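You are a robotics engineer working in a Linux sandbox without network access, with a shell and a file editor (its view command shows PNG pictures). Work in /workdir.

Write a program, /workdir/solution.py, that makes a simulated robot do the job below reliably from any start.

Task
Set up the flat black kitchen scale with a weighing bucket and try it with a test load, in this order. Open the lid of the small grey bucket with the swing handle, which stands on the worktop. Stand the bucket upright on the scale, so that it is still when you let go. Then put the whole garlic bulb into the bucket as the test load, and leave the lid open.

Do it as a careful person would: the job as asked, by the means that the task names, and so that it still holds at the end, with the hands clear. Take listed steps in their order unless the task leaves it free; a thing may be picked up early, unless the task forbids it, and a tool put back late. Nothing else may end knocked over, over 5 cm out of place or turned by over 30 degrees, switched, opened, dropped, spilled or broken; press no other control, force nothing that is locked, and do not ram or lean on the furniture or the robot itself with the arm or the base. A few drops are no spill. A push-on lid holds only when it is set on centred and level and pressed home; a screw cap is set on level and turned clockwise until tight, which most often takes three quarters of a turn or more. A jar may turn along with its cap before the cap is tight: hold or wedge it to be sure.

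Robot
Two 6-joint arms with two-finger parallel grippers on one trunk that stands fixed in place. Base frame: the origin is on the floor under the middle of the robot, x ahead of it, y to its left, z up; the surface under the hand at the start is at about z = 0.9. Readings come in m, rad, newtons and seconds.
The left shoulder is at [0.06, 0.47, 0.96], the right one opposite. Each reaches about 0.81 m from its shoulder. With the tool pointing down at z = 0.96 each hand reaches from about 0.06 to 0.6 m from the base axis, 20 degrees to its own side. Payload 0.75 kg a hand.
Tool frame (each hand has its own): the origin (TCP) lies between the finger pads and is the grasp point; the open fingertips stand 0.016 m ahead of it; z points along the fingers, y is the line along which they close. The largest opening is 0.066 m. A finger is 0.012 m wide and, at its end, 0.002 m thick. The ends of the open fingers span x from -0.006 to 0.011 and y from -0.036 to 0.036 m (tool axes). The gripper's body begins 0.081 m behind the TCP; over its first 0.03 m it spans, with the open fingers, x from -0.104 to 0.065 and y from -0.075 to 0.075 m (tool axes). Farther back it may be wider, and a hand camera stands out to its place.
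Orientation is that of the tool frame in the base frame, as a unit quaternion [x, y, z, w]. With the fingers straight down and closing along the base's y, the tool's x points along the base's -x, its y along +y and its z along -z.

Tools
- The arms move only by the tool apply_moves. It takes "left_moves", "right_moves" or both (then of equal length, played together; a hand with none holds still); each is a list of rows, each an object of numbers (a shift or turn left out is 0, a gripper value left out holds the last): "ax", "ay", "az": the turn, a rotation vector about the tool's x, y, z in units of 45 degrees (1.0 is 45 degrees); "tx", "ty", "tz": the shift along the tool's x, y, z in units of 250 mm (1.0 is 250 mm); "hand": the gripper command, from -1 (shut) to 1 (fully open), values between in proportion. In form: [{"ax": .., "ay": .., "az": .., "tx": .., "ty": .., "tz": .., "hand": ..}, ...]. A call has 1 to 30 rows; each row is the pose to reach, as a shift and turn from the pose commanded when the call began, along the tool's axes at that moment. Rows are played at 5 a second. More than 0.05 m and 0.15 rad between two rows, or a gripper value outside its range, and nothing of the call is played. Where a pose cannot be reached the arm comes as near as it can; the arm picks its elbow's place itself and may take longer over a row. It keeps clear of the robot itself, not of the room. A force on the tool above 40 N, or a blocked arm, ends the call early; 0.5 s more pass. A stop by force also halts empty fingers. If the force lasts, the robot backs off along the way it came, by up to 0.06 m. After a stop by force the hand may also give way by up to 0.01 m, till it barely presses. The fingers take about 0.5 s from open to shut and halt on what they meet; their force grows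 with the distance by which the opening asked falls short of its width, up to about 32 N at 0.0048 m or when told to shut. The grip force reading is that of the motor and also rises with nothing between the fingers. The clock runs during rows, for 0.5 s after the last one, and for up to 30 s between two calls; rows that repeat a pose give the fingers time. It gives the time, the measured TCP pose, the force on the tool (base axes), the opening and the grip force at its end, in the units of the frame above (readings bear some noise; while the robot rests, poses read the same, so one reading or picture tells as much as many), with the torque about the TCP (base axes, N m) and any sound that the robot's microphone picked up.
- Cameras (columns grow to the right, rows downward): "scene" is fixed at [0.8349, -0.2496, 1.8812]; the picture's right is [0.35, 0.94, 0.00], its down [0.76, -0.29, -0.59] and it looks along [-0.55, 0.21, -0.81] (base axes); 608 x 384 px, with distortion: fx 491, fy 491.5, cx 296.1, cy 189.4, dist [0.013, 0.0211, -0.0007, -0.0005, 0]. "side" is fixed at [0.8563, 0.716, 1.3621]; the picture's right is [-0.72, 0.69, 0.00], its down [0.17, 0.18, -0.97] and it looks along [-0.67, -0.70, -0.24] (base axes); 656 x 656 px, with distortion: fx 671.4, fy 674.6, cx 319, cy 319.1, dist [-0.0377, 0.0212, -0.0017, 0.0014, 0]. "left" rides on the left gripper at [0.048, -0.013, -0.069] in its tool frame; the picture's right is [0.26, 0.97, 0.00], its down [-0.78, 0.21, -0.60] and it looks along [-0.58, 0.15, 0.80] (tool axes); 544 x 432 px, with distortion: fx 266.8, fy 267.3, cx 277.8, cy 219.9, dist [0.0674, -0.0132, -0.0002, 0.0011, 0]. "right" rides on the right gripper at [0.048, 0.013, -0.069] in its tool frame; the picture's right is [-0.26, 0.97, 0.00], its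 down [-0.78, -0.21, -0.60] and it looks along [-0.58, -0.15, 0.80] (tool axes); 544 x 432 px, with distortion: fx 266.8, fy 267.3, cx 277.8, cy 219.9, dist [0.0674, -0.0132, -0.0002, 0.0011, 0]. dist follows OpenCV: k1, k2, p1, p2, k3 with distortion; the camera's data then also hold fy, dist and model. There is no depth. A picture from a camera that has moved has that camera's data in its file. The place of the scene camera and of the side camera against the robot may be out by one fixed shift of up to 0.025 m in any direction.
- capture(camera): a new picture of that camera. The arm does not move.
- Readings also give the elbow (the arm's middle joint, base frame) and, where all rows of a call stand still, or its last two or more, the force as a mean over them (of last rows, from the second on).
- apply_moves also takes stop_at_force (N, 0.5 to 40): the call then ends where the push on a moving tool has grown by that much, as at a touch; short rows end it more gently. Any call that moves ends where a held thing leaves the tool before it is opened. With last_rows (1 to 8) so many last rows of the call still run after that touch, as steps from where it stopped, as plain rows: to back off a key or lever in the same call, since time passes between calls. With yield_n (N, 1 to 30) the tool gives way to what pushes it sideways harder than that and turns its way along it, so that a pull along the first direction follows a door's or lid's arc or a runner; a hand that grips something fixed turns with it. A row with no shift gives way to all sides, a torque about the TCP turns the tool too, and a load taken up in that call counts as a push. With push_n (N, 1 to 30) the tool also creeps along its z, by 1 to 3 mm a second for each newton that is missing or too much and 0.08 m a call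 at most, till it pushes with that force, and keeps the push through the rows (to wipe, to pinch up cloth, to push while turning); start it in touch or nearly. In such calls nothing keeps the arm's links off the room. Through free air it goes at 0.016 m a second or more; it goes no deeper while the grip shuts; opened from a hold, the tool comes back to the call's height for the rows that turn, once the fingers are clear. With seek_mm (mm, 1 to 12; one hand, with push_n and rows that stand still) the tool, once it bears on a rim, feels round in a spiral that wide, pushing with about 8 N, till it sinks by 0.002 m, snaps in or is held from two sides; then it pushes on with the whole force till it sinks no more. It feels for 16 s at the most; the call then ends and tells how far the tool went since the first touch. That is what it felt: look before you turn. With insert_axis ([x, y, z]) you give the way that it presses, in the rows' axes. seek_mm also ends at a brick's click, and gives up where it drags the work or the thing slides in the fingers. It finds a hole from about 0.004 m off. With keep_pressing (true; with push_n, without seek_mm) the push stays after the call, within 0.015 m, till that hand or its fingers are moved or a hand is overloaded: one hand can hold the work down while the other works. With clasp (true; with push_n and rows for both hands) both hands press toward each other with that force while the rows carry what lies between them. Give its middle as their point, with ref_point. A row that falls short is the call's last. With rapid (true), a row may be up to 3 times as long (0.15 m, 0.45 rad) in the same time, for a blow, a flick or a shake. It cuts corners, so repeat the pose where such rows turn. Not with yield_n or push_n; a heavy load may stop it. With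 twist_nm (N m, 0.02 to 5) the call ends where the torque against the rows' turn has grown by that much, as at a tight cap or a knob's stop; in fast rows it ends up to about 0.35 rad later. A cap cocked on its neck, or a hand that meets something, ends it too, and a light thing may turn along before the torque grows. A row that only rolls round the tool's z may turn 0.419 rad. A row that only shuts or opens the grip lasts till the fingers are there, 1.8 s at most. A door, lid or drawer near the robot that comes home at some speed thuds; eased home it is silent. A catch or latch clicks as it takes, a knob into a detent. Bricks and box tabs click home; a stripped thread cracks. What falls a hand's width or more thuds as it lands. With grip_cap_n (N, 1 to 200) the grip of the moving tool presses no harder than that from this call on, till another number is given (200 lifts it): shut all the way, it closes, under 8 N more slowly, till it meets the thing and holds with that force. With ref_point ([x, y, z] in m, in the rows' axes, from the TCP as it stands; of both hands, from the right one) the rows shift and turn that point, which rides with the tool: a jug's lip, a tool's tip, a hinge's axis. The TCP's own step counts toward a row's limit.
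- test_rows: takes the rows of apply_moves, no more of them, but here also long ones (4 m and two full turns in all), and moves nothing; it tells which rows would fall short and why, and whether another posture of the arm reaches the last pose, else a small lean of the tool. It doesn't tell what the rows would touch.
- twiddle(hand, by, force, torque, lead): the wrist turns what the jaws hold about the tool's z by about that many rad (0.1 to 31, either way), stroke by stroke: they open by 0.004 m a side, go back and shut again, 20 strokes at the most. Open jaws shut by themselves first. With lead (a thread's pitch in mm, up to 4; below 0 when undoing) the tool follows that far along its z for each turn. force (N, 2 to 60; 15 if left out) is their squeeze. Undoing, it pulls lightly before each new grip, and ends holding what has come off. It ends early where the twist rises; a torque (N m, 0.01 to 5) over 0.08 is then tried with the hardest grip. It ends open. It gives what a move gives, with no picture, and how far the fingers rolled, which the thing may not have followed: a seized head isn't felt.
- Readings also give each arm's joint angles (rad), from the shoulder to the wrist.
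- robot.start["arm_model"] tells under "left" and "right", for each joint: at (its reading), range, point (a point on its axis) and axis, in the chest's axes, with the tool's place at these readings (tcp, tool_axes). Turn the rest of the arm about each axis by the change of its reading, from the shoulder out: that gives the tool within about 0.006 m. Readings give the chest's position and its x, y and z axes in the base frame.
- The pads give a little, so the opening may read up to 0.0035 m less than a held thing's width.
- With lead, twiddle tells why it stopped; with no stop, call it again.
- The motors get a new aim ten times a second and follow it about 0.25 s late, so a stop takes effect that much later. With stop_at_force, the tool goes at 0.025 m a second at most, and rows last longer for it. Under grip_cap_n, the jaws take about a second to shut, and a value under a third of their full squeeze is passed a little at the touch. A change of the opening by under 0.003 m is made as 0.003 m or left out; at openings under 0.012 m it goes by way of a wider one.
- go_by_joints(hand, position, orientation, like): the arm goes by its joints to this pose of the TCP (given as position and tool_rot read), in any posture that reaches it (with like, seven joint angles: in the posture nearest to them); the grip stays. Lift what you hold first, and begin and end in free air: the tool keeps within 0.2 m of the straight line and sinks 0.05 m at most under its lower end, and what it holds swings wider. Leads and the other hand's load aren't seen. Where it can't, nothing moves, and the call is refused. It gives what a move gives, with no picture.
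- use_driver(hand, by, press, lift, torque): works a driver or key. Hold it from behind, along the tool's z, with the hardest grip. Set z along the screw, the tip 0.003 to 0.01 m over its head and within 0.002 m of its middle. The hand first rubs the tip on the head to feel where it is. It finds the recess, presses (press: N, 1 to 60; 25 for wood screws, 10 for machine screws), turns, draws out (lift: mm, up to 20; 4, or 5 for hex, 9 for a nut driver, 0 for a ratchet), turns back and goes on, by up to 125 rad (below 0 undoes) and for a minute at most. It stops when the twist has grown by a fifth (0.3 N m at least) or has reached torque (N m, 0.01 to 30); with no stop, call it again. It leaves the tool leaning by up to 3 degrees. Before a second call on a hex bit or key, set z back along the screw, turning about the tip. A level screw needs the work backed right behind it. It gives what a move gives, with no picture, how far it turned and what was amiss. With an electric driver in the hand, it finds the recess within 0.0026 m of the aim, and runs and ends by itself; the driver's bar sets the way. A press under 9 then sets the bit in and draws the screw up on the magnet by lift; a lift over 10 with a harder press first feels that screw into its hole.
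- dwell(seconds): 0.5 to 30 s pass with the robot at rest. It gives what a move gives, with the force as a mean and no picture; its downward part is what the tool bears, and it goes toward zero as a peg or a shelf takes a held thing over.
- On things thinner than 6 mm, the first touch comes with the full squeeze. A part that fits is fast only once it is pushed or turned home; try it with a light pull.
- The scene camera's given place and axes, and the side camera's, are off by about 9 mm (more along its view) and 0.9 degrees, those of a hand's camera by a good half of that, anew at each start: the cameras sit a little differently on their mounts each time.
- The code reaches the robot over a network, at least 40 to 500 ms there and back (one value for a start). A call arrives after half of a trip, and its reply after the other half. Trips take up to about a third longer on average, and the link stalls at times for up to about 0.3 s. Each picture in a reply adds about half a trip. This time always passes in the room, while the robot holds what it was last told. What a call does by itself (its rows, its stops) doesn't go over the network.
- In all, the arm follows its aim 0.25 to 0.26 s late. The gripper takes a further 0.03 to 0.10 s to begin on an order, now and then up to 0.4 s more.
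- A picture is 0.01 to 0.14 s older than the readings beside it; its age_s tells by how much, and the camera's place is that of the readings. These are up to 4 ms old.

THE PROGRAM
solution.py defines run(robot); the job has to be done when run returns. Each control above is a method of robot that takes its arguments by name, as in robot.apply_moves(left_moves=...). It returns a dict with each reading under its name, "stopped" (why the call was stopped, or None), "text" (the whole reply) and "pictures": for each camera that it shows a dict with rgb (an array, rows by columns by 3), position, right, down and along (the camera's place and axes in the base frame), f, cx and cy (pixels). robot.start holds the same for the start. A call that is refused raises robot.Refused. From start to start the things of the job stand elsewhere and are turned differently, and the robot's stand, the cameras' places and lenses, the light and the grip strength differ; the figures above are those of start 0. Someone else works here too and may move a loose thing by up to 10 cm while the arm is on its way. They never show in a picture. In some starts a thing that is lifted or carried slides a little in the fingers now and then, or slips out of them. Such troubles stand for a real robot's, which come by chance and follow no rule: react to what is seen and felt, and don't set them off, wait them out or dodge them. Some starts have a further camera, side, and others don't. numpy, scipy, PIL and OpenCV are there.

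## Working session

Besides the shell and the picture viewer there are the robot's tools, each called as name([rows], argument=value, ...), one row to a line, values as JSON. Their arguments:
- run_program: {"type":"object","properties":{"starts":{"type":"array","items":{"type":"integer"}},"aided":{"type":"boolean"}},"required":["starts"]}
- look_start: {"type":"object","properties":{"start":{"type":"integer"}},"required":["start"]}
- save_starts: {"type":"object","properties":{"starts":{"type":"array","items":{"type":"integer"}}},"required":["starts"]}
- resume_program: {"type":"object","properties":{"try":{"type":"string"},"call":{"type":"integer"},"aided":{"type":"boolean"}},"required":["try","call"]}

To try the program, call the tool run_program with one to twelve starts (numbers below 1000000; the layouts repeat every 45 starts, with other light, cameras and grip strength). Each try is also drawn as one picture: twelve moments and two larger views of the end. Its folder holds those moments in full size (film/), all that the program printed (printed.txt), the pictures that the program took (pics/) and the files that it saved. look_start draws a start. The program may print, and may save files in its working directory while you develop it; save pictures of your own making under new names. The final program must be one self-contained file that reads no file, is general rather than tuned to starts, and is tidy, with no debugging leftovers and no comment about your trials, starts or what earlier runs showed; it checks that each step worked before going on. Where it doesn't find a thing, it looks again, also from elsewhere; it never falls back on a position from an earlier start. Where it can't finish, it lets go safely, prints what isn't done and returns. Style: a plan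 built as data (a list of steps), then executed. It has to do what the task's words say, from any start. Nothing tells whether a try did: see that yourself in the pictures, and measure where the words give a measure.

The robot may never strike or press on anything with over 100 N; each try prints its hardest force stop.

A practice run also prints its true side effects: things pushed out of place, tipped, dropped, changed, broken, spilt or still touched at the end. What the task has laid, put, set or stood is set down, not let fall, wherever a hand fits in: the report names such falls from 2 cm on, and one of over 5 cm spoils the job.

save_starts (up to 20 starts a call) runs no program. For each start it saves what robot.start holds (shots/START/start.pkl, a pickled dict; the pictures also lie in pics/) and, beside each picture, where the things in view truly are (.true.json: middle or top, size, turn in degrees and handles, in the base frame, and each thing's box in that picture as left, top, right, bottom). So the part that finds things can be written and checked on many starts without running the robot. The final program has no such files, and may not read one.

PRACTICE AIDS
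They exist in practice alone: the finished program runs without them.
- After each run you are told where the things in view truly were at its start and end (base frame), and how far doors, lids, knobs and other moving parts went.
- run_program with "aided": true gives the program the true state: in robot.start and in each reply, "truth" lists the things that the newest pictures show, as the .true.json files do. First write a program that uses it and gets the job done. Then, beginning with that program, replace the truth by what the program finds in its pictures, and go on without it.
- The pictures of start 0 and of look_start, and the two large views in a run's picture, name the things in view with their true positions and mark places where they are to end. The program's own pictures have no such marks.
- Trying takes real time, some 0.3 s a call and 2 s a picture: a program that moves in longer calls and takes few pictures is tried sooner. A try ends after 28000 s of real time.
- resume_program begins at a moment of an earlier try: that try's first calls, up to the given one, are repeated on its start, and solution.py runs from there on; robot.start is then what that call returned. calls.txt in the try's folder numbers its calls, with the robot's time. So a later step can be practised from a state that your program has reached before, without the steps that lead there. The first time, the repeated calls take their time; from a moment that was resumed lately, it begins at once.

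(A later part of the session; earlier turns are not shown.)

run_program(starts=[180,183,187,191,195,199,203,207,211,215,219,223])

```text
start 180: the program ran to its end; ended at 410 s after 181 calls; force stops 0; side effects: none; picture: runs/039_start180/film.png
truly, at the start (base frame, m): food waste caddy lid middle [0.403, -0.137, 1.065], turned to -0.0 degrees (shut 0.0, open 108.0); food waste caddy middle [0.403, -0.138, 0.979], turned -175.0 degrees; kitchen scale pan top [0.512, 0.055, 0.918], turned -90.0 degrees; garlic bulb middle [0.347, 0.232, 0.926], turned -18.0 degrees; dish brush middle [0.378, -0.6, 0.92], turned -90.0 degrees; food waste caddy handle middle [0.409, -0.213, 1.025], turned to -94.0 degrees (shut -94.0, open 94.0); green bean middle [0.556, -0.482, 0.929], turned 22.0 degrees; green bean middle [0.536, -0.507, 0.908], turned 88.0 degrees; green bean middle [0.547, -0.513, 0.908], turned -92.0 degrees; green bean middle [0.561, -0.523, 0.924], turned -152.0 degrees; green bean middle [0.579, -0.499, 0.933], turned 24.0 degrees; baby corn middle [0.57, -0.378, 0.925], turned 19.0 degrees; green bean middle [0.565, -0.507, 0.915], turned 126.0 degrees; green bean middle [0.56, -0.504, 0.908], turned 97.0 degrees; baby corn middle [0.541, -0.361, 0.911], turned -85.0 degrees; green bean middle [0.573, -0.543, 0.921], turned 16.0 degrees
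truly, at the end (base frame, m): food waste caddy lid middle [0.54, -0.04, 1.144], turned to 108.0 degrees (shut 0.0, open 108.0); food waste caddy middle [0.514, 0.054, 0.997], turned -165.0 degrees; kitchen scale pan top [0.512, 0.055, 0.918], turned -90.0 degrees; garlic bulb middle [0.542, 0.066, 0.952], turned 66.0 degrees; dish brush middle [0.378, -0.6, 0.92], turned -90.0 degrees; green bean middle [0.556, -0.482, 0.929], turned 22.0 degrees; green bean middle [0.536, -0.507, 0.908], turned 88.0 degrees; green bean middle [0.547, -0.513, 0.908], turned -92.0 degrees; green bean middle [0.561, -0.523, 0.924], turned -152.0 degrees; green bean middle [0.579, -0.499, 0.933], turned 24.0 degrees; baby corn middle [0.57, -0.378, 0.925], turned 19.0 degrees; green bean middle [0.565, -0.507, 0.915], turned 126.0 degrees; green bean middle [0.56, -0.504, 0.908], turned 97.0 degrees; baby corn middle [0.541, -0.361, 0.911], turned -85.0 degrees; green bean middle [0.573, -0.543, 0.921], turned 16.0 degrees; baby corn middle [0.578, -0.394, 0.922], turned 12.0 degrees
truly, parts that move: food waste caddy lid turns from 0 (shut) to 108 (open) degrees: -0 at the start, -0 to 108 on the way, 108 at the end; food waste caddy handle turns from -94 (shut) to 94 (open) degrees: -94 at the start, -94 to 94 on the way, 94 at the end; kitchen scale tare button slides from 0 (shut) to 2 (open) mm: -0 at the start, -0 to -0 on the way, -0 at the end; top kitchen unit drawer slides from 0 (shut) to 643 (open) mm: 0 at the start, 0 to 0 on the way, 0 at the end; kettle switch turns from 0 (shut) to 14 (open) degrees: 0 at the start, 0 to 0 on the way, 0 at the end; kettle lid turns from 0 (shut) to 82 (open) degrees: -0 at the start, -0 to -0 on the way, -0 at the end
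find the things
turn the lid's tab toward a hand
swing the handle under the tab
spring the lid's catch
open the lid
turn the lid toward a hand that reaches the scale
stand the bucket on the scale
put the garlic into the bucket
check the result and clear the hands

start 183: the program ran to its end; ended at 333 s after 167 calls; force stops 0; side effects: none; picture: runs/039_start183/film.png
truly, at the start (base frame, m): food waste caddy lid middle [0.44, -0.166, 1.065], turned to -0.0 degrees (shut 0.0, open 108.0); food waste caddy middle [0.441, -0.165, 0.979], turned -29.0 degrees; kitchen scale pan top [0.562, 0.105, 0.918], turned -90.0 degrees; garlic bulb middle [0.622, 0.325, 0.926], turned 159.0 degrees; dish brush middle [0.428, -0.55, 0.92], turned -90.0 degrees; green bean middle [0.586, -0.457, 0.908], turned 88.0 degrees; green bean middle [0.606, -0.432, 0.929], turned 22.0 degrees; green bean middle [0.597, -0.463, 0.908], turned -92.0 degrees; green bean middle [0.611, -0.473, 0.924], turned -152.0 degrees; green bean middle [0.629, -0.449, 0.933], turned 24.0 degrees; green bean middle [0.623, -0.493, 0.921], turned 16.0 degrees; green bean middle [0.623, -0.501, 0.92], turned 18.0 degrees; green bean middle [0.61, -0.454, 0.908], turned 97.0 degrees; green bean middle [0.615, -0.457, 0.915], turned 126.0 degrees; green bean middle [0.63, -0.482, 0.93], turned -139.0 degrees; green bean middle [0.631, -0.483, 0.922], turned 12.0 degrees
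truly, at the end (base frame, m): food waste caddy lid middle [0.567, 0.205, 1.144], turned to 108.0 degrees (shut 0.0, open 108.0); food waste caddy middle [0.566, 0.108, 0.997], turned -1.0 degrees; kitchen scale pan top [0.562, 0.105, 0.918], turned -90.0 degrees; garlic bulb middle [0.578, 0.105, 0.948], turned 140.0 degrees; dish brush middle [0.428, -0.55, 0.92], turned -90.0 degrees; green bean middle [0.586, -0.457, 0.908], turned 88.0 degrees; green bean middle [0.606, -0.432, 0.929], turned 22.0 degrees; green bean middle [0.597, -0.463, 0.908], turned -92.0 degrees; green bean middle [0.611, -0.473, 0.924], turned -152.0 degrees; green bean middle [0.629, -0.449, 0.933], turned 24.0 degrees; green bean middle [0.623, -0.493, 0.921], turned 16.0 degrees; green bean middle [0.623, -0.501, 0.92], turned 18.0 degrees; green bean middle [0.61, -0.454, 0.908], turned 97.0 degrees; green bean middle [0.615, -0.457, 0.915], turned 126.0 degrees; green bean middle [0.63, -0.482, 0.93], turned -139.0 degrees; green bean middle [0.631, -0.483, 0.922], turned 12.0 degrees
truly, parts that move: food waste caddy lid turns from 0 (shut) to 108 (open) degrees: -0 at the start, -0 to 108 on the way, 108 at the end; food waste caddy handle turns from -94 (shut) to 94 (open) degrees: -94 at the start, -94 to 94 on the way, 94 at the end; kitchen scale tare button slides from 0 (shut) to 2 (open) mm: -0 at the start, -0 to -0 on the way, -0 at the end; top kitchen unit drawer slides from 0 (shut) to 643 (open) mm: 0 at the start, 0 to 0 on the way, 0 at the end; kettle switch turns from 0 (shut) to 14 (open) degrees: 0 at the start, 0 to 0 on the way, 0 at the end; kettle lid turns from 0 (shut) to 82 (open) degrees: -0 at the start, -0 to -0 on the way, -0 at the end
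find the things
swing the handle under the tab
spring the lid's catch
open the lid
turn the lid toward a hand that reaches the scale
stand the bucket on the scale
put the garlic into the bucket
check the result and clear the hands

start 187: the program ran to its end; ended at 324 s after 150 calls; force stops 0; side effects: none; picture: runs/039_start187/film.png
truly, at the start (base frame, m): food waste caddy lid middle [0.368, -0.049, 1.065], turned to -0.0 degrees (shut 0.0, open 108.0); food waste caddy middle [0.368, -0.048, 0.979], turned 4.0 degrees; kitchen scale pan top [0.512, 0.255, 0.918], turned -90.0 degrees; garlic bulb middle [0.559, 0.493, 0.926], turned -153.0 degrees; dish brush middle [0.378, -0.4, 0.92], turned -90.0 degrees; tea towel middle [0.376, -0.7, 0.903], its own corners [[0.262, -0.867, 0.901], [0.267, -0.865, 0.903], [0.266, -0.858, 0.904], [0.266, -0.854, 0.906]], 27% lying open; kitchen scale tare button middle [0.408, 0.2, 0.919], slid to -0.0 (shut 0.0, open 0.002); green bean middle [0.573, -0.351, 0.92], turned 18.0 degrees; kitchen scale middle [0.494, 0.255, 0.909], turned -90.0 degrees; carrot slice middle [0.599, -0.512, 0.925], turned 104.0 degrees; green bean middle [0.561, -0.323, 0.924], turned -152.0 degrees; green bean middle [0.573, -0.343, 0.921], turned 16.0 degrees; carrot slice middle [0.599, -0.511, 0.92], turned 102.0 degrees; green bean middle [0.572, -0.375, 0.908], turned 175.0 degrees; green bean middle [0.547, -0.313, 0.908], turned -92.0 degrees; green bean middle [0.58, -0.332, 0.93], turned -139.0 degrees
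truly, at the end (base frame, m): food waste caddy lid middle [0.512, 0.35, 1.144], turned to 108.0 degrees (shut 0.0, open 108.0); food waste caddy middle [0.512, 0.253, 0.997], turned 0.0 degrees; kitchen scale pan top [0.512, 0.255, 0.918], turned -90.0 degrees; garlic bulb middle [0.543, 0.276, 0.952], turned 175.0 degrees; dish brush middle [0.378, -0.4, 0.92], turned -90.0 degrees; carrot end middle [0.466, 0.27, 0.928], turned -97.0 degrees; tea towel middle [0.376, -0.7, 0.903], its own corners [[0.262, -0.867, 0.901], [0.267, -0.865, 0.903], [0.266, -0.858, 0.904], [0.266, -0.854, 0.906]], 27% lying open; kitchen scale tare button middle [0.408, 0.2, 0.919], slid to -0.0 (shut 0.0, open 0.002); food waste caddy handle middle [0.512, 0.178, 1.043], turned to 94.0 degrees (shut -94.0, open 94.0); kitchen scale middle [0.494, 0.255, 0.909], turned -90.0 degrees; green bean middle [0.573, -0.351, 0.92], turned 18.0 degrees; carrot slice middle [0.599, -0.512, 0.925], turned 104.0 degrees; green bean middle [0.561, -0.323, 0.924], turned -152.0 degrees; green bean middle [0.573, -0.343, 0.921], turned 16.0 degrees; carrot slice middle [0.599, -0.511, 0.92], turned 102.0 degrees; green bean middle [0.572, -0.375, 0.908], turned 175.0 degrees
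truly, parts that move: food waste caddy lid turns from 0 (shut) to 108 (open) degrees: -0 at the start, -0 to 108 on the way, 108 at the end; kitchen scale tare button slides from 0 (shut) to 2 (open) mm: -0 at the start, -0 to -0 on the way, -0 at the end; food waste caddy handle turns from -94 (shut) to 94 (open) degrees: -94 at the start, -94 to 94 on the way, 94 at the end; kettle switch turns from 0 (shut) to 14 (open) degrees: 0 at the start, 0 to 0 on the way, 0 at the end; kettle lid turns from 0 (shut) to 82 (open) degrees: -0 at the start, -0 to -0 on the way, -0 at the end; top kitchen unit drawer slides from 0 (shut) to 643 (open) mm: 0 at the start, 0 to 0 on the way, 0 at the end; tap lever turns from 0 (shut) to 40 (open) degrees: 0 at the start, 0 to 0 on the way, 0 at the end
find the things
swing the handle under the tab
spring the lid's catch
open the lid
stand the bucket on the scale
put the garlic into the bucket
check the result and clear the hands

start 191: the program ran to its end; ended at 338 s after 162 calls; force stops 0; side effects: none; picture: runs/039_start191/film.png
truly, at the start (base frame, m): food waste caddy lid middle [0.466, 0.011, 1.065], turned to -0.0 degrees (shut 0.0, open 108.0); food waste caddy middle [0.465, 0.01, 0.979], turned 157.0 degrees; kitchen scale pan top [0.512, 0.205, 0.918], turned -90.0 degrees; garlic bulb middle [0.432, 0.386, 0.926], turned 134.0 degrees; dish brush middle [0.378, -0.45, 0.92], turned -90.0 degrees; green bean middle [0.536, -0.357, 0.908], turned 88.0 degrees; green bean middle [0.561, -0.373, 0.924], turned -152.0 degrees; green bean middle [0.573, -0.401, 0.92], turned 18.0 degrees; green bean middle [0.573, -0.393, 0.921], turned 16.0 degrees; green bean middle [0.547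, -0.363, 0.908], turned -92.0 degrees; green bean middle [0.556, -0.332, 0.929], turned 22.0 degrees; green bean middle [0.58, -0.382, 0.93], turned -139.0 degrees; green bean middle [0.572, -0.425, 0.908], turned 175.0 degrees; green bean middle [0.581, -0.383, 0.922], turned 12.0 degrees; green bean middle [0.579, -0.349, 0.933], turned 24.0 degrees; green bean middle [0.565, -0.357, 0.915], turned 126.0 degrees
truly, at the end (base frame, m): food waste caddy lid middle [0.427, 0.158, 1.144], turned to 108.0 degrees (shut 0.0, open 108.0); food waste caddy middle [0.511, 0.208, 0.997], turned 121.0 degrees; kitchen scale pan top [0.512, 0.205, 0.918], turned -90.0 degrees; garlic bulb middle [0.532, 0.226, 0.94], turned 109.0 degrees; dish brush middle [0.378, -0.45, 0.92], turned -90.0 degrees; green bean middle [0.536, -0.357, 0.908], turned 88.0 degrees; green bean middle [0.561, -0.373, 0.924], turned -152.0 degrees; green bean middle [0.573, -0.401, 0.92], turned 18.0 degrees; green bean middle [0.573, -0.393, 0.921], turned 16.0 degrees; green bean middle [0.547, -0.363, 0.908], turned -92.0 degrees; food waste caddy handle middle [0.575, 0.247, 1.043], turned to 94.0 degrees (shut -94.0, open 94.0); green bean middle [0.556, -0.332, 0.929], turned 22.0 degrees; green bean middle [0.58, -0.382, 0.93], turned -139.0 degrees; green bean middle [0.572, -0.425, 0.908], turned 175.0 degrees; green bean middle [0.581, -0.383, 0.922], turned 12.0 degrees; green bean middle [0.579, -0.349, 0.933], turned 24.0 degrees
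truly, parts that move: food waste caddy lid turns from 0 (shut) to 108 (open) degrees: -0 at the start, -0 to 108 on the way, 108 at the end; kitchen scale tare button slides from 0 (shut) to 2 (open) mm: -0 at the start, -0 to -0 on the way, -0 at the end; food waste caddy handle turns from -94 (shut) to 94 (open) degrees: -94 at the start, -94 to 94 on the way, 94 at the end; top kitchen unit drawer slides from 0 (shut) to 643 (open) mm: 0 at the start, 0 to 0 on the way, 0 at the end; kettle switch turns from 0 (shut) to 14 (open) degrees: 0 at the start, 0 to 0 on the way, 0 at the end; kettle lid turns from 0 (shut) to 82 (open) degrees: -0 at the start, -0 to -0 on the way, -0 at the end
find the things
swing the handle under the tab
spring the lid's catch
open the lid
turn the lid toward a hand that reaches the scale
stand the bucket on the scale
put the garlic into the bucket
check the result and clear the hands

start 195: the program ran to its end; ended at 408 s after 191 calls; force stops 0; side effects: none; picture: runs/039_start195/film.png
truly, at the start (base frame, m): food waste caddy lid middle [0.508, -0.109, 1.065], turned to -0.0 degrees (shut 0.0, open 108.0); food waste caddy middle [0.508, -0.11, 0.979], turned -166.0 degrees; kitchen scale pan top [0.612, 0.155, 0.918], turned -90.0 degrees; garlic bulb middle [0.428, 0.258, 0.926], turned -130.0 degrees; dish brush middle [0.478, -0.5, 0.92], turned -90.0 degrees; food waste caddy handle middle [0.525, -0.183, 1.025], turned to -94.0 degrees (shut -94.0, open 94.0); green bean middle [0.636, -0.407, 0.908], turned 88.0 degrees; green bean middle [0.656, -0.382, 0.929], turned 22.0 degrees; green bean middle [0.647, -0.413, 0.908], turned -92.0 degrees; green bean middle [0.661, -0.423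, 0.924], turned -152.0 degrees; green bean middle [0.673, -0.451, 0.92], turned 18.0 degrees; green bean middle [0.673, -0.443, 0.921], turned 16.0 degrees; green bean middle [0.66, -0.404, 0.908], turned 97.0 degrees; green bean middle [0.679, -0.399, 0.933], turned 24.0 degrees; green bean middle [0.665, -0.407, 0.915], turned 126.0 degrees; green bean middle [0.68, -0.432, 0.93], turned -139.0 degrees
truly, at the end (base frame, m): food waste caddy lid middle [0.614, 0.255, 1.144], turned to 108.0 degrees (shut 0.0, open 108.0); food waste caddy middle [0.614, 0.158, 0.997], turned 0.0 degrees; kitchen scale pan top [0.612, 0.155, 0.918], turned -90.0 degrees; garlic bulb middle [0.647, 0.182, 0.947], turned 137.0 degrees; dish brush middle [0.478, -0.5, 0.92], turned -90.0 degrees; green bean middle [0.636, -0.407, 0.908], turned 88.0 degrees; green bean middle [0.656, -0.382, 0.929], turned 22.0 degrees; green bean middle [0.647, -0.413, 0.908], turned -92.0 degrees; green bean middle [0.661, -0.423, 0.924], turned -152.0 degrees; green bean middle [0.673, -0.451, 0.92], turned 18.0 degrees; green bean middle [0.673, -0.443, 0.921], turned 16.0 degrees; green bean middle [0.66, -0.404, 0.908], turned 97.0 degrees; green bean middle [0.665, -0.407, 0.915], turned 126.0 degrees; green bean middle [0.679, -0.399, 0.933], turned 24.0 degrees; green bean middle [0.68, -0.432, 0.93], turned -139.0 degrees; green bean middle [0.681, -0.433, 0.922], turned 12.0 degrees
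truly, parts that move: food waste caddy lid turns from 0 (shut) to 108 (open) degrees: -0 at the start, -0 to 108 on the way, 108 at the end; food waste caddy handle turns from -94 (shut) to 94 (open) degrees: -94 at the start, -94 to 94 on the way, 94 at the end; kitchen scale tare button slides from 0 (shut) to 2 (open) mm: -0 at the start, -0 to -0 on the way, -0 at the end; top kitchen unit drawer slides from 0 (shut) to 643 (open) mm: 0 at the start, 0 to 0 on the way, 0 at the end; tap spout turns from 0 (shut) to 60 (open) degrees: 0 at the start, 0 to 0 on the way, 0 at the end; kettle lid turns from 0 (shut) to 82 (open) degrees: -0 at the start, -0 to -0 on the way, -0 at the end; kettle switch turns from 0 (shut) to 14 (open) degrees: 0 at the start, 0 to 0 on the way, 0 at the end; second kitchen unit drawer slides from 0 (shut) to 643 (open) mm: 0 at the start, 0 to 0 on the way, 0 at the end
find the things
turn the lid's tab toward a hand
swing the handle under the tab
spring the lid's catch
open the lid
turn the lid toward a hand that reaches the scale
stand the bucket on the scale
put the garlic into the bucket
check the result and clear the hands

start 199: the program ran to its end; ended at 354 s after 162 calls; force stops 0; side effects: none; picture: runs/039_start199/film.png
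truly, at the start (base frame, m): food waste caddy lid middle [0.53, -0.053, 1.065], turned to -0.0 degrees (shut 0.0, open 108.0); food waste caddy middle [0.53, -0.052, 0.979], turned 20.0 degrees; kitchen scale pan top [0.512, 0.155, 0.918], turned -90.0 degrees; garlic bulb middle [0.459, 0.418, 0.926], turned 93.0 degrees; dish brush middle [0.378, -0.5, 0.92], turned -90.0 degrees; green bean middle [0.536, -0.407, 0.908], turned 88.0 degrees; green bean middle [0.561, -0.423, 0.924], turned -152.0 degrees; green bean middle [0.556, -0.382, 0.929], turned 22.0 degrees; green bean middle [0.547, -0.413, 0.908], turned -92.0 degrees; green bean middle [0.573, -0.451, 0.92], turned 18.0 degrees; green bean middle [0.573, -0.443, 0.921], turned 16.0 degrees; green bean middle [0.579, -0.399, 0.933], turned 24.0 degrees; green bean middle [0.58, -0.432, 0.93], turned -139.0 degrees; green bean middle [0.565, -0.407, 0.915], turned 126.0 degrees; green bean middle [0.581, -0.433, 0.922], turned 12.0 degrees; green bean middle [0.56, -0.404, 0.908], turned 97.0 degrees
truly, at the end (base frame, m): food waste caddy lid middle [0.514, 0.255, 1.144], turned to 108.0 degrees (shut 0.0, open 108.0); food waste caddy middle [0.514, 0.157, 0.997], turned 0.0 degrees; garlic bulb middle [0.51, 0.177, 0.95], turned -54.0 degrees; dish brush middle [0.378, -0.5, 0.92], turned -90.0 degrees; green bean middle [0.536, -0.407, 0.908], turned 88.0 degrees; green bean middle [0.561, -0.423, 0.924], turned -152.0 degrees; green bean middle [0.556, -0.382, 0.929], turned 22.0 degrees; green bean middle [0.547, -0.413, 0.908], turned -92.0 degrees; green bean middle [0.573, -0.451, 0.92], turned 18.0 degrees; green bean middle [0.573, -0.443, 0.921], turned 16.0 degrees; green bean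 middle [0.579, -0.399, 0.933], turned 24.0 degrees; green bean middle [0.58, -0.432, 0.93], turned -139.0 degrees; green bean middle [0.565, -0.407, 0.915], turned 126.0 degrees; green bean middle [0.581, -0.433, 0.922], turned 12.0 degrees; green bean middle [0.56, -0.404, 0.908], turned 97.0 degrees; green bean middle [0.572, -0.475, 0.908], turned 175.0 degrees
truly, parts that move: food waste caddy lid turns from 0 (shut) to 108 (open) degrees: -0 at the start, -0 to 108 on the way, 108 at the end; food waste caddy handle turns from -94 (shut) to 94 (open) degrees: -94 at the start, -94 to 94 on the way, 94 at the end; kitchen scale tare button slides from 0 (shut) to 2 (open) mm: -0 at the start, -0 to -0 on the way, -0 at the end; kettle switch turns from 0 (shut) to 14 (open) degrees: 0 at the start, 0 to 0 on the way, 0 at the end; kettle lid turns from 0 (shut) to 82 (open) degrees: -0 at the start, -0 to -0 on the way, -0 at the end; top kitchen unit drawer slides from 0 (shut) to 643 (open) mm: 0 at the start, 0 to 0 on the way, 0 at the end
find the things
swing the handle under the tab
spring the lid's catch
open the lid
turn the lid toward a hand that reaches the scale
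stand the bucket on the scale
put the garlic into the bucket
check the result and clear the hands

start 203: the program ran to its end; ended at 412 s after 176 calls; force stops 0; side effects: none; picture: runs/039_start203/film.png
truly, at the start (base frame, m): food waste caddy lid middle [0.463, -0.106, 1.065], turned to -0.0 degrees (shut 0.0, open 108.0); food waste caddy middle [0.463, -0.105, 0.979], turned 19.0 degrees; kitchen scale pan top [0.562, 0.105, 0.918], turned -90.0 degrees; garlic bulb middle [0.51, 0.273, 0.926], turned -120.0 degrees; dish brush middle [0.428, -0.55, 0.92], turned -90.0 degrees; green bean middle [0.586, -0.457, 0.908], turned 88.0 degrees; green bean middle [0.606, -0.432, 0.929], turned 22.0 degrees; green bean middle [0.597, -0.463, 0.908], turned -92.0 degrees; green bean middle [0.611, -0.473, 0.924], turned -152.0 degrees; green bean middle [0.629, -0.449, 0.933], turned 24.0 degrees; green bean middle [0.623, -0.493, 0.921], turned 16.0 degrees; green bean middle [0.623, -0.501, 0.92], turned 18.0 degrees; green bean middle [0.61, -0.454, 0.908], turned 97.0 degrees; green bean middle [0.615, -0.457, 0.915], turned 126.0 degrees; green bean middle [0.63, -0.482, 0.93], turned -139.0 degrees; green bean middle [0.631, -0.483, 0.922], turned 12.0 degrees
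truly, at the end (base frame, m): food waste caddy lid middle [0.562, 0.2, 1.144], turned to 108.0 degrees (shut 0.0, open 108.0); food waste caddy middle [0.562, 0.103, 0.997], turned 0.0 degrees; kitchen scale pan top [0.562, 0.105, 0.918], turned -90.0 degrees; garlic bulb middle [0.527, 0.09, 0.94], turned 50.0 degrees; dish brush middle [0.428, -0.55, 0.92], turned -90.0 degrees; green bean middle [0.586, -0.457, 0.908], turned 88.0 degrees; green bean middle [0.606, -0.432, 0.929], turned 22.0 degrees; green bean middle [0.597, -0.463, 0.908], turned -92.0 degrees; green bean middle [0.611, -0.473, 0.924], turned -152.0 degrees; green bean middle [0.629, -0.449, 0.933], turned 24.0 degrees; green bean middle [0.623, -0.493, 0.921], turned 16.0 degrees; green bean middle [0.623, -0.501, 0.92], turned 18.0 degrees; green bean middle [0.61, -0.454, 0.908], turned 97.0 degrees; green bean middle [0.615, -0.457, 0.915], turned 126.0 degrees; green bean middle [0.63, -0.482, 0.93], turned -139.0 degrees; green bean middle [0.631, -0.483, 0.922], turned 12.0 degrees
truly, parts that move: food waste caddy lid turns from 0 (shut) to 108 (open) degrees: -0 at the start, -0 to 108 on the way, 108 at the end; food waste caddy handle turns from -94 (shut) to 94 (open) degrees: -94 at the start, -94 to 94 on the way, 94 at the end; kitchen scale tare button slides from 0 (shut) to 2 (open) mm: -0 at the start, -0 to -0 on the way, -0 at the end; top kitchen unit drawer slides from 0 (shut) to 643 (open) mm: 0 at the start, 0 to 0 on the way, 0 at the end; kettle switch turns from 0 (shut) to 14 (open) degrees: 0 at the start, 0 to 0 on the way, 0 at the end; kettle lid turns from 0 (shut) to 82 (open) degrees: -0 at the start, -0 to -0 on the way, -0 at the end
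find the things
swing the handle under the tab
spring the lid's catch
open the lid
turn the lid toward a hand that reaches the scale
stand the bucket on the scale
put the garlic into the bucket
check the result and clear the hands

start 207: the program ran to its end; ended at 395 s after 171 calls; force stops 0; side effects: none; picture: runs/039_start207/film.png
truly, at the start (base frame, m): food waste caddy lid middle [0.441, -0.073, 1.065], turned to -0.0 degrees (shut 0.0, open 108.0); food waste caddy middle [0.442, -0.073, 0.979], turned -75.0 degrees; kitchen scale pan top [0.512, 0.155, 0.918], turned -90.0 degrees; garlic bulb middle [0.564, 0.354, 0.926], turned -175.0 degrees; dish brush middle [0.378, -0.5, 0.92], turned -90.0 degrees; green bean middle [0.536, -0.407, 0.908], turned 88.0 degrees; green bean middle [0.561, -0.423, 0.924], turned -152.0 degrees; green bean middle [0.556, -0.382, 0.929], turned 22.0 degrees; green bean middle [0.547, -0.413, 0.908], turned -92.0 degrees; green bean middle [0.573, -0.451, 0.92], turned 18.0 degrees; green bean middle [0.573, -0.443, 0.921], turned 16.0 degrees; green bean middle [0.579, -0.399, 0.933], turned 24.0 degrees; green bean middle [0.58, -0.432, 0.93], turned -139.0 degrees; green bean middle [0.565, -0.407, 0.915], turned 126.0 degrees; green bean middle [0.581, -0.433, 0.922], turned 12.0 degrees; green bean middle [0.56, -0.404, 0.908], turned 97.0 degrees
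truly, at the end (base frame, m): food waste caddy lid middle [0.514, 0.253, 1.144], turned to 108.0 degrees (shut 0.0, open 108.0); food waste caddy middle [0.513, 0.155, 0.997], turned -1.0 degrees; kitchen scale pan top [0.512, 0.155, 0.918], turned -90.0 degrees; garlic bulb middle [0.493, 0.183, 0.943], turned 16.0 degrees; dish brush middle [0.378, -0.5, 0.92], turned -90.0 degrees; green bean middle [0.536, -0.407, 0.908], turned 88.0 degrees; green bean middle [0.561, -0.423, 0.924], turned -152.0 degrees; green bean middle [0.556, -0.382, 0.929], turned 22.0 degrees; green bean middle [0.547, -0.413, 0.908], turned -92.0 degrees; green bean middle [0.573, -0.451, 0.92], turned 18.0 degrees; green bean middle [0.573, -0.443, 0.921], turned 16.0 degrees; green bean middle [0.579, -0.399, 0.933], turned 24.0 degrees; green bean middle [0.58, -0.432, 0.93], turned -139.0 degrees; green bean middle [0.565, -0.407, 0.915], turned 126.0 degrees; green bean middle [0.56, -0.404, 0.908], turned 97.0 degrees; green bean middle [0.581, -0.433, 0.922], turned 12.0 degrees
truly, parts that move: food waste caddy lid turns from 0 (shut) to 108 (open) degrees: -0 at the start, -0 to 108 on the way, 108 at the end; food waste caddy handle turns from -94 (shut) to 94 (open) degrees: -94 at the start, -94 to 94 on the way, 94 at the end; kitchen scale tare button slides from 0 (shut) to 2 (open) mm: -0 at the start, -0 to -0 on the way, -0 at the end; top kitchen unit drawer slides from 0 (shut) to 643 (open) mm: 0 at the start, 0 to 0 on the way, 0 at the end; kettle switch turns from 0 (shut) to 14 (open) degrees: 0 at the start, 0 to 0 on the way, 0 at the end; kettle lid turns from 0 (shut) to 82 (open) degrees: -0 at the start, -0 to -0 on the way, -0 at the end
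find the things
swing the handle under the tab
spring the lid's catch
open the lid
turn the lid toward a hand that reaches the scale
stand the bucket on the scale
put the garlic into the bucket
check the result and clear the hands

start 211: the program ran to its end; ended at 381 s after 164 calls; force stops 0; side effects: none; picture: runs/039_start211/film.png
truly, at the start (base frame, m): food waste caddy lid middle [0.55, -0.168, 1.065], turned to -0.0 degrees (shut 0.0, open 108.0); food waste caddy middle [0.55, -0.167, 0.979], turned -7.0 degrees; kitchen scale pan top [0.662, 0.105, 0.918], turned -90.0 degrees; garlic bulb middle [0.452, 0.264, 0.926], turned -4.0 degrees; dish brush middle [0.528, -0.55, 0.92], turned -90.0 degrees
truly, at the end (base frame, m): food waste caddy lid middle [0.691, 0.2, 1.144], turned to 108.0 degrees (shut 0.0, open 108.0); food waste caddy middle [0.665, 0.105, 0.997], turned -16.0 degrees; kitchen scale pan top [0.662, 0.105, 0.918], turned -90.0 degrees; garlic bulb middle [0.685, 0.086, 0.939], turned -61.0 degrees; dish brush middle [0.528, -0.55, 0.92], turned -90.0 degrees
truly, parts that move: food waste caddy lid turns from 0 (shut) to 108 (open) degrees: -0 at the start, -0 to 108 on the way, 108 at the end; food waste caddy handle turns from -94 (shut) to 94 (open) degrees: -94 at the start, -94 to 94 on the way, 94 at the end; kitchen scale tare button slides from 0 (shut) to 2 (open) mm: -0 at the start, -0 to -0 on the way, -0 at the end; top kitchen unit drawer slides from 0 (shut) to 643 (open) mm: 0 at the start, 0 to 0 on the way, 0 at the end; kettle switch turns from 0 (shut) to 14 (open) degrees: 0 at the start, 0 to 0 on the way, 0 at the end; kettle lid turns from 0 (shut) to 82 (open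) degrees: -0 at the start, -0 to -0 on the way, -0 at the end
find the things
swing the handle under the tab
spring the lid's catch
open the lid
turn the lid toward a hand that reaches the scale
turn the lid toward a hand that reaches the scale
stand the bucket on the scale
put the garlic into the bucket
check the result and clear the hands

start 215: the program ran to its end; ended at 332 s after 166 calls; force stops 0; side effects: none; picture: runs/039_start215/film.png
truly, at the start (base frame, m): food waste caddy lid middle [0.511, -0.017, 1.065], turned to -0.0 degrees (shut 0.0, open 108.0); food waste caddy middle [0.512, -0.016, 0.979], turned -46.0 degrees; kitchen scale pan top [0.512, 0.205, 0.918], turned -90.0 degrees; garlic bulb middle [0.31, 0.332, 0.926], turned -118.0 degrees; dish brush middle [0.378, -0.45, 0.92], turned -90.0 degrees; green bean middle [0.536, -0.357, 0.908], turned 88.0 degrees; green bean middle [0.561, -0.373, 0.924], turned -152.0 degrees; green bean middle [0.573, -0.401, 0.92], turned 18.0 degrees; green bean middle [0.573, -0.393, 0.921], turned 16.0 degrees; green bean middle [0.547, -0.363, 0.908], turned -92.0 degrees; green bean middle [0.556, -0.332, 0.929], turned 22.0 degrees; green bean middle [0.58, -0.382, 0.93], turned -139.0 degrees; green bean middle [0.572, -0.425, 0.908], turned 175.0 degrees; green bean middle [0.581, -0.383, 0.922], turned 12.0 degrees; green bean middle [0.579, -0.349, 0.933], turned 24.0 degrees; green bean middle [0.565, -0.357, 0.915], turned 126.0 degrees
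truly, at the end (base frame, m): food waste caddy lid middle [0.513, 0.302, 1.144], turned to 108.0 degrees (shut 0.0, open 108.0); food waste caddy middle [0.513, 0.205, 0.997], turned 0.0 degrees; kitchen scale pan top [0.512, 0.205, 0.918], turned -90.0 degrees; garlic bulb middle [0.541, 0.231, 0.942], turned 32.0 degrees; dish brush middle [0.378, -0.45, 0.92], turned -90.0 degrees; green bean middle [0.536, -0.357, 0.908], turned 88.0 degrees; green bean middle [0.561, -0.373, 0.924], turned -152.0 degrees; green bean middle [0.573, -0.401, 0.92], turned 18.0 degrees; green bean middle [0.573, -0.393, 0.921], turned 16.0 degrees; green bean middle [0.547, -0.363, 0.908], turned -92.0 degrees; green bean middle [0.556, -0.332, 0.929], turned 22.0 degrees; green bean middle [0.58, -0.382, 0.93], turned -139.0 degrees; green bean middle [0.572, -0.425, 0.908], turned 175.0 degrees; green bean middle [0.581, -0.383, 0.922], turned 12.0 degrees; green bean middle [0.579, -0.349, 0.933], turned 24.0 degrees; green bean middle [0.565, -0.357, 0.915], turned 126.0 degrees
truly, parts that move: food waste caddy lid turns from 0 (shut) to 108 (open) degrees: -0 at the start, -0 to 108 on the way, 108 at the end; food waste caddy handle turns from -94 (shut) to 94 (open) degrees: -94 at the start, -94 to 94 on the way, 94 at the end; kitchen scale tare button slides from 0 (shut) to 2 (open) mm: -0 at the start, -0 to -0 on the way, -0 at the end; top kitchen unit drawer slides from 0 (shut) to 643 (open) mm: 0 at the start, 0 to 0 on the way, 0 at the end; kettle switch turns from 0 (shut) to 14 (open) degrees: 0 at the start, 0 to 0 on the way, 0 at the end; kettle lid turns from 0 (shut) to 82 (open) degrees: -0 at the start, -0 to -0 on the way, -0 at the end
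find the things
turn the lid's tab toward a hand
swing the handle under the tab
spring the lid's catch
open the lid
stand the bucket on the scale
put the garlic into the bucket
check the result and clear the hands

start 219: the program ran to its end; ended at 457 s after 205 calls; force stops 0; side effects: none; picture: runs/039_start219/film.png
truly, at the start (base frame, m): food waste caddy lid middle [0.436, -0.095, 1.065], turned to -0.0 degrees (shut 0.0, open 108.0); food waste caddy middle [0.436, -0.096, 0.979], turned -165.0 degrees; kitchen scale pan top [0.512, 0.105, 0.918], turned -90.0 degrees; garlic bulb middle [0.424, 0.302, 0.926], turned -19.0 degrees; dish brush middle [0.378, -0.55, 0.92], turned -90.0 degrees; green bean middle [0.536, -0.457, 0.908], turned 88.0 degrees; green bean middle [0.556, -0.432, 0.929], turned 22.0 degrees; green bean middle [0.561, -0.473, 0.924], turned -152.0 degrees; green bean middle [0.547, -0.463, 0.908], turned -92.0 degrees; green bean middle [0.579, -0.449, 0.933], turned 24.0 degrees; green bean middle [0.573, -0.493, 0.921], turned 16.0 degrees; green bean middle [0.573, -0.501, 0.92], turned 18.0 degrees; green bean middle [0.565, -0.457, 0.915], turned 126.0 degrees; green bean middle [0.56, -0.454, 0.908], turned 97.0 degrees; green bean middle [0.58, -0.482, 0.93], turned -139.0 degrees; green bean middle [0.581, -0.483, 0.922], turned 12.0 degrees
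truly, at the end (base frame, m): food waste caddy lid middle [0.538, 0.2, 1.144], turned to 108.0 degrees (shut 0.0, open 108.0); food waste caddy middle [0.512, 0.105, 0.997], turned -15.0 degrees; kitchen scale pan top [0.512, 0.105, 0.918], turned -90.0 degrees; garlic bulb middle [0.528, 0.104, 0.95], turned 173.0 degrees; dish brush middle [0.378, -0.55, 0.92], turned -90.0 degrees; green bean middle [0.536, -0.457, 0.908], turned 88.0 degrees; green bean middle [0.556, -0.432, 0.929], turned 22.0 degrees; green bean middle [0.561, -0.473, 0.924], turned -152.0 degrees; green bean middle [0.547, -0.463, 0.908], turned -92.0 degrees; green bean middle [0.579, -0.449, 0.933], turned 24.0 degrees; green bean middle [0.573, -0.493, 0.921], turned 16.0 degrees; green bean middle [0.573, -0.501, 0.92], turned 18.0 degrees; green bean middle [0.565, -0.457, 0.915], turned 126.0 degrees; green bean middle [0.56, -0.454, 0.908], turned 97.0 degrees; green bean middle [0.58, -0.482, 0.93], turned -139.0 degrees; green bean middle [0.581, -0.483, 0.922], turned 12.0 degrees
truly, parts that move: food waste caddy lid turns from 0 (shut) to 108 (open) degrees: -0 at the start, -0 to 108 on the way, 108 at the end; food waste caddy handle turns from -94 (shut) to 94 (open) degrees: -94 at the start, -94 to 94 on the way, 94 at the end; kitchen scale tare button slides from 0 (shut) to 2 (open) mm: -0 at the start, -0 to -0 on the way, -0 at the end; top kitchen unit drawer slides from 0 (shut) to 643 (open) mm: 0 at the start, 0 to 0 on the way, 0 at the end; tap spout turns from 0 (shut) to 60 (open) degrees: 0 at the start, 0 to 0 on the way, 0 at the end; kettle switch turns from 0 (shut) to 14 (open) degrees: 0 at the start, 0 to 0 on the way, 0 at the end; kettle lid turns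 from 0 (shut) to 82 (open) degrees: -0 at the start, -0 to -0 on the way, -0 at the end
find the things
turn the lid's tab toward a hand
turn the lid's tab toward a hand
swing the handle under the tab
turn the lid's tab toward a hand
spring the lid's catch
open the lid
turn the lid toward a hand that reaches the scale
stand the bucket on the scale
put the garlic into the bucket
check the result and clear the hands

start 223: the program ran to its end; ended at 377 s after 172 calls; force stops 0; side effects: none; picture: runs/039_start223/film.png
truly, at the start (base frame, m): food waste caddy lid middle [0.422, -0.023, 1.065], turned to -0.0 degrees (shut 0.0, open 108.0); food waste caddy middle [0.422, -0.024, 0.979], turned 174.0 degrees; kitchen scale pan top [0.562, 0.205, 0.918], turned -90.0 degrees; garlic bulb middle [0.612, 0.386, 0.926], turned 86.0 degrees; dish brush middle [0.428, -0.45, 0.92], turned -90.0 degrees; green bean middle [0.586, -0.357, 0.908], turned 88.0 degrees; green bean middle [0.611, -0.373, 0.924], turned -152.0 degrees; green bean middle [0.623, -0.401, 0.92], turned 18.0 degrees; green bean middle [0.597, -0.363, 0.908], turned -92.0 degrees; tea towel middle [0.426, -0.75, 0.903], its own corners [[0.312, -0.917, 0.901], [0.317, -0.915, 0.903], [0.316, -0.908, 0.904], [0.316, -0.904, 0.906]], 27% lying open; green bean middle [0.623, -0.393, 0.921], turned 16.0 degrees; green bean middle [0.606, -0.332, 0.929], turned 22.0 degrees; food waste caddy handle middle [0.413, -0.098, 1.025], turned to -94.0 degrees (shut -94.0, open 94.0); green bean middle [0.622, -0.425, 0.908], turned 175.0 degrees; green bean middle [0.63, -0.382, 0.93], turned -139.0 degrees; green bean middle [0.631, -0.383, 0.922], turned 12.0 degrees
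truly, at the end (base frame, m): food waste caddy lid middle [0.478, 0.155, 1.144], turned to 108.0 degrees (shut 0.0, open 108.0); food waste caddy middle [0.563, 0.204, 0.997], turned 120.0 degrees; kitchen scale pan top [0.562, 0.205, 0.918], turned -90.0 degrees; garlic bulb middle [0.553, 0.199, 0.95], turned 60.0 degrees; dish brush middle [0.428, -0.45, 0.92], turned -90.0 degrees; green bean middle [0.586, -0.357, 0.908], turned 88.0 degrees; tea towel middle [0.426, -0.75, 0.903], its own corners [[0.312, -0.917, 0.901], [0.317, -0.915, 0.903], [0.316, -0.908, 0.904], [0.316, -0.904, 0.906]], 27% lying open; green bean middle [0.611, -0.373, 0.924], turned -152.0 degrees; green bean middle [0.623, -0.401, 0.92], turned 18.0 degrees; green bean middle [0.597, -0.363, 0.908], turned -92.0 degrees; corn butt middle [0.53, 0.227, 0.926], turned -130.0 degrees; green bean middle [0.623, -0.393, 0.921], turned 16.0 degrees; green bean middle [0.606, -0.332, 0.929], turned 22.0 degrees; green bean middle [0.622, -0.425, 0.908], turned 175.0 degrees; green bean middle [0.63, -0.382, 0.93], turned -139.0 degrees; food waste caddy handle middle [0.627, 0.242, 1.043], turned to 94.0 degrees (shut -94.0, open 94.0)
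truly, parts that move: food waste caddy lid turns from 0 (shut) to 108 (open) degrees: -0 at the start, -0 to 108 on the way, 108 at the end; food waste caddy handle turns from -94 (shut) to 94 (open) degrees: -94 at the start, -94 to 94 on the way, 94 at the end; kitchen scale tare button slides from 0 (shut) to 2 (open) mm: -0 at the start, -0 to -0 on the way, -0 at the end; top kitchen unit drawer slides from 0 (shut) to 643 (open) mm: 0 at the start, 0 to 0 on the way, 0 at the end; kettle switch turns from 0 (shut) to 14 (open) degrees: 0 at the start, 0 to 0 on the way, 0 at the end; kettle lid turns from 0 (shut) to 82 (open) degrees: -0 at the start, -0 to -0 on the way, -0 at the end
find the things
swing the handle under the tab
spring the lid's catch
open the lid
turn the lid toward a hand that reaches the scale
stand the bucket on the scale
put the garlic into the bucket
check the result and clear the hands
```

```bash
cd /workdir && python3 - <<'EOF'
import cv2,glob,numpy as np
ims=[]
for d in sorted(glob.glob('runs/039_start*')):
    im=cv2.imread(d+'/film.png')[600:,:640];im=cv2.resize(im,(400,250),interpolation=cv2.INTER_AREA)
    cv2.putText(im,d[14:],(4,240),0,0.6,(0,255,255),2);ims.append(im)
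cv2.imwrite('view/a.png',np.vstack([np.hstack(ims[i:i+4]) for i in range(0,12,4)]))
EOF
cmp solution.py exp/final_039.py && echo unchanged
```

```text
unchanged
```

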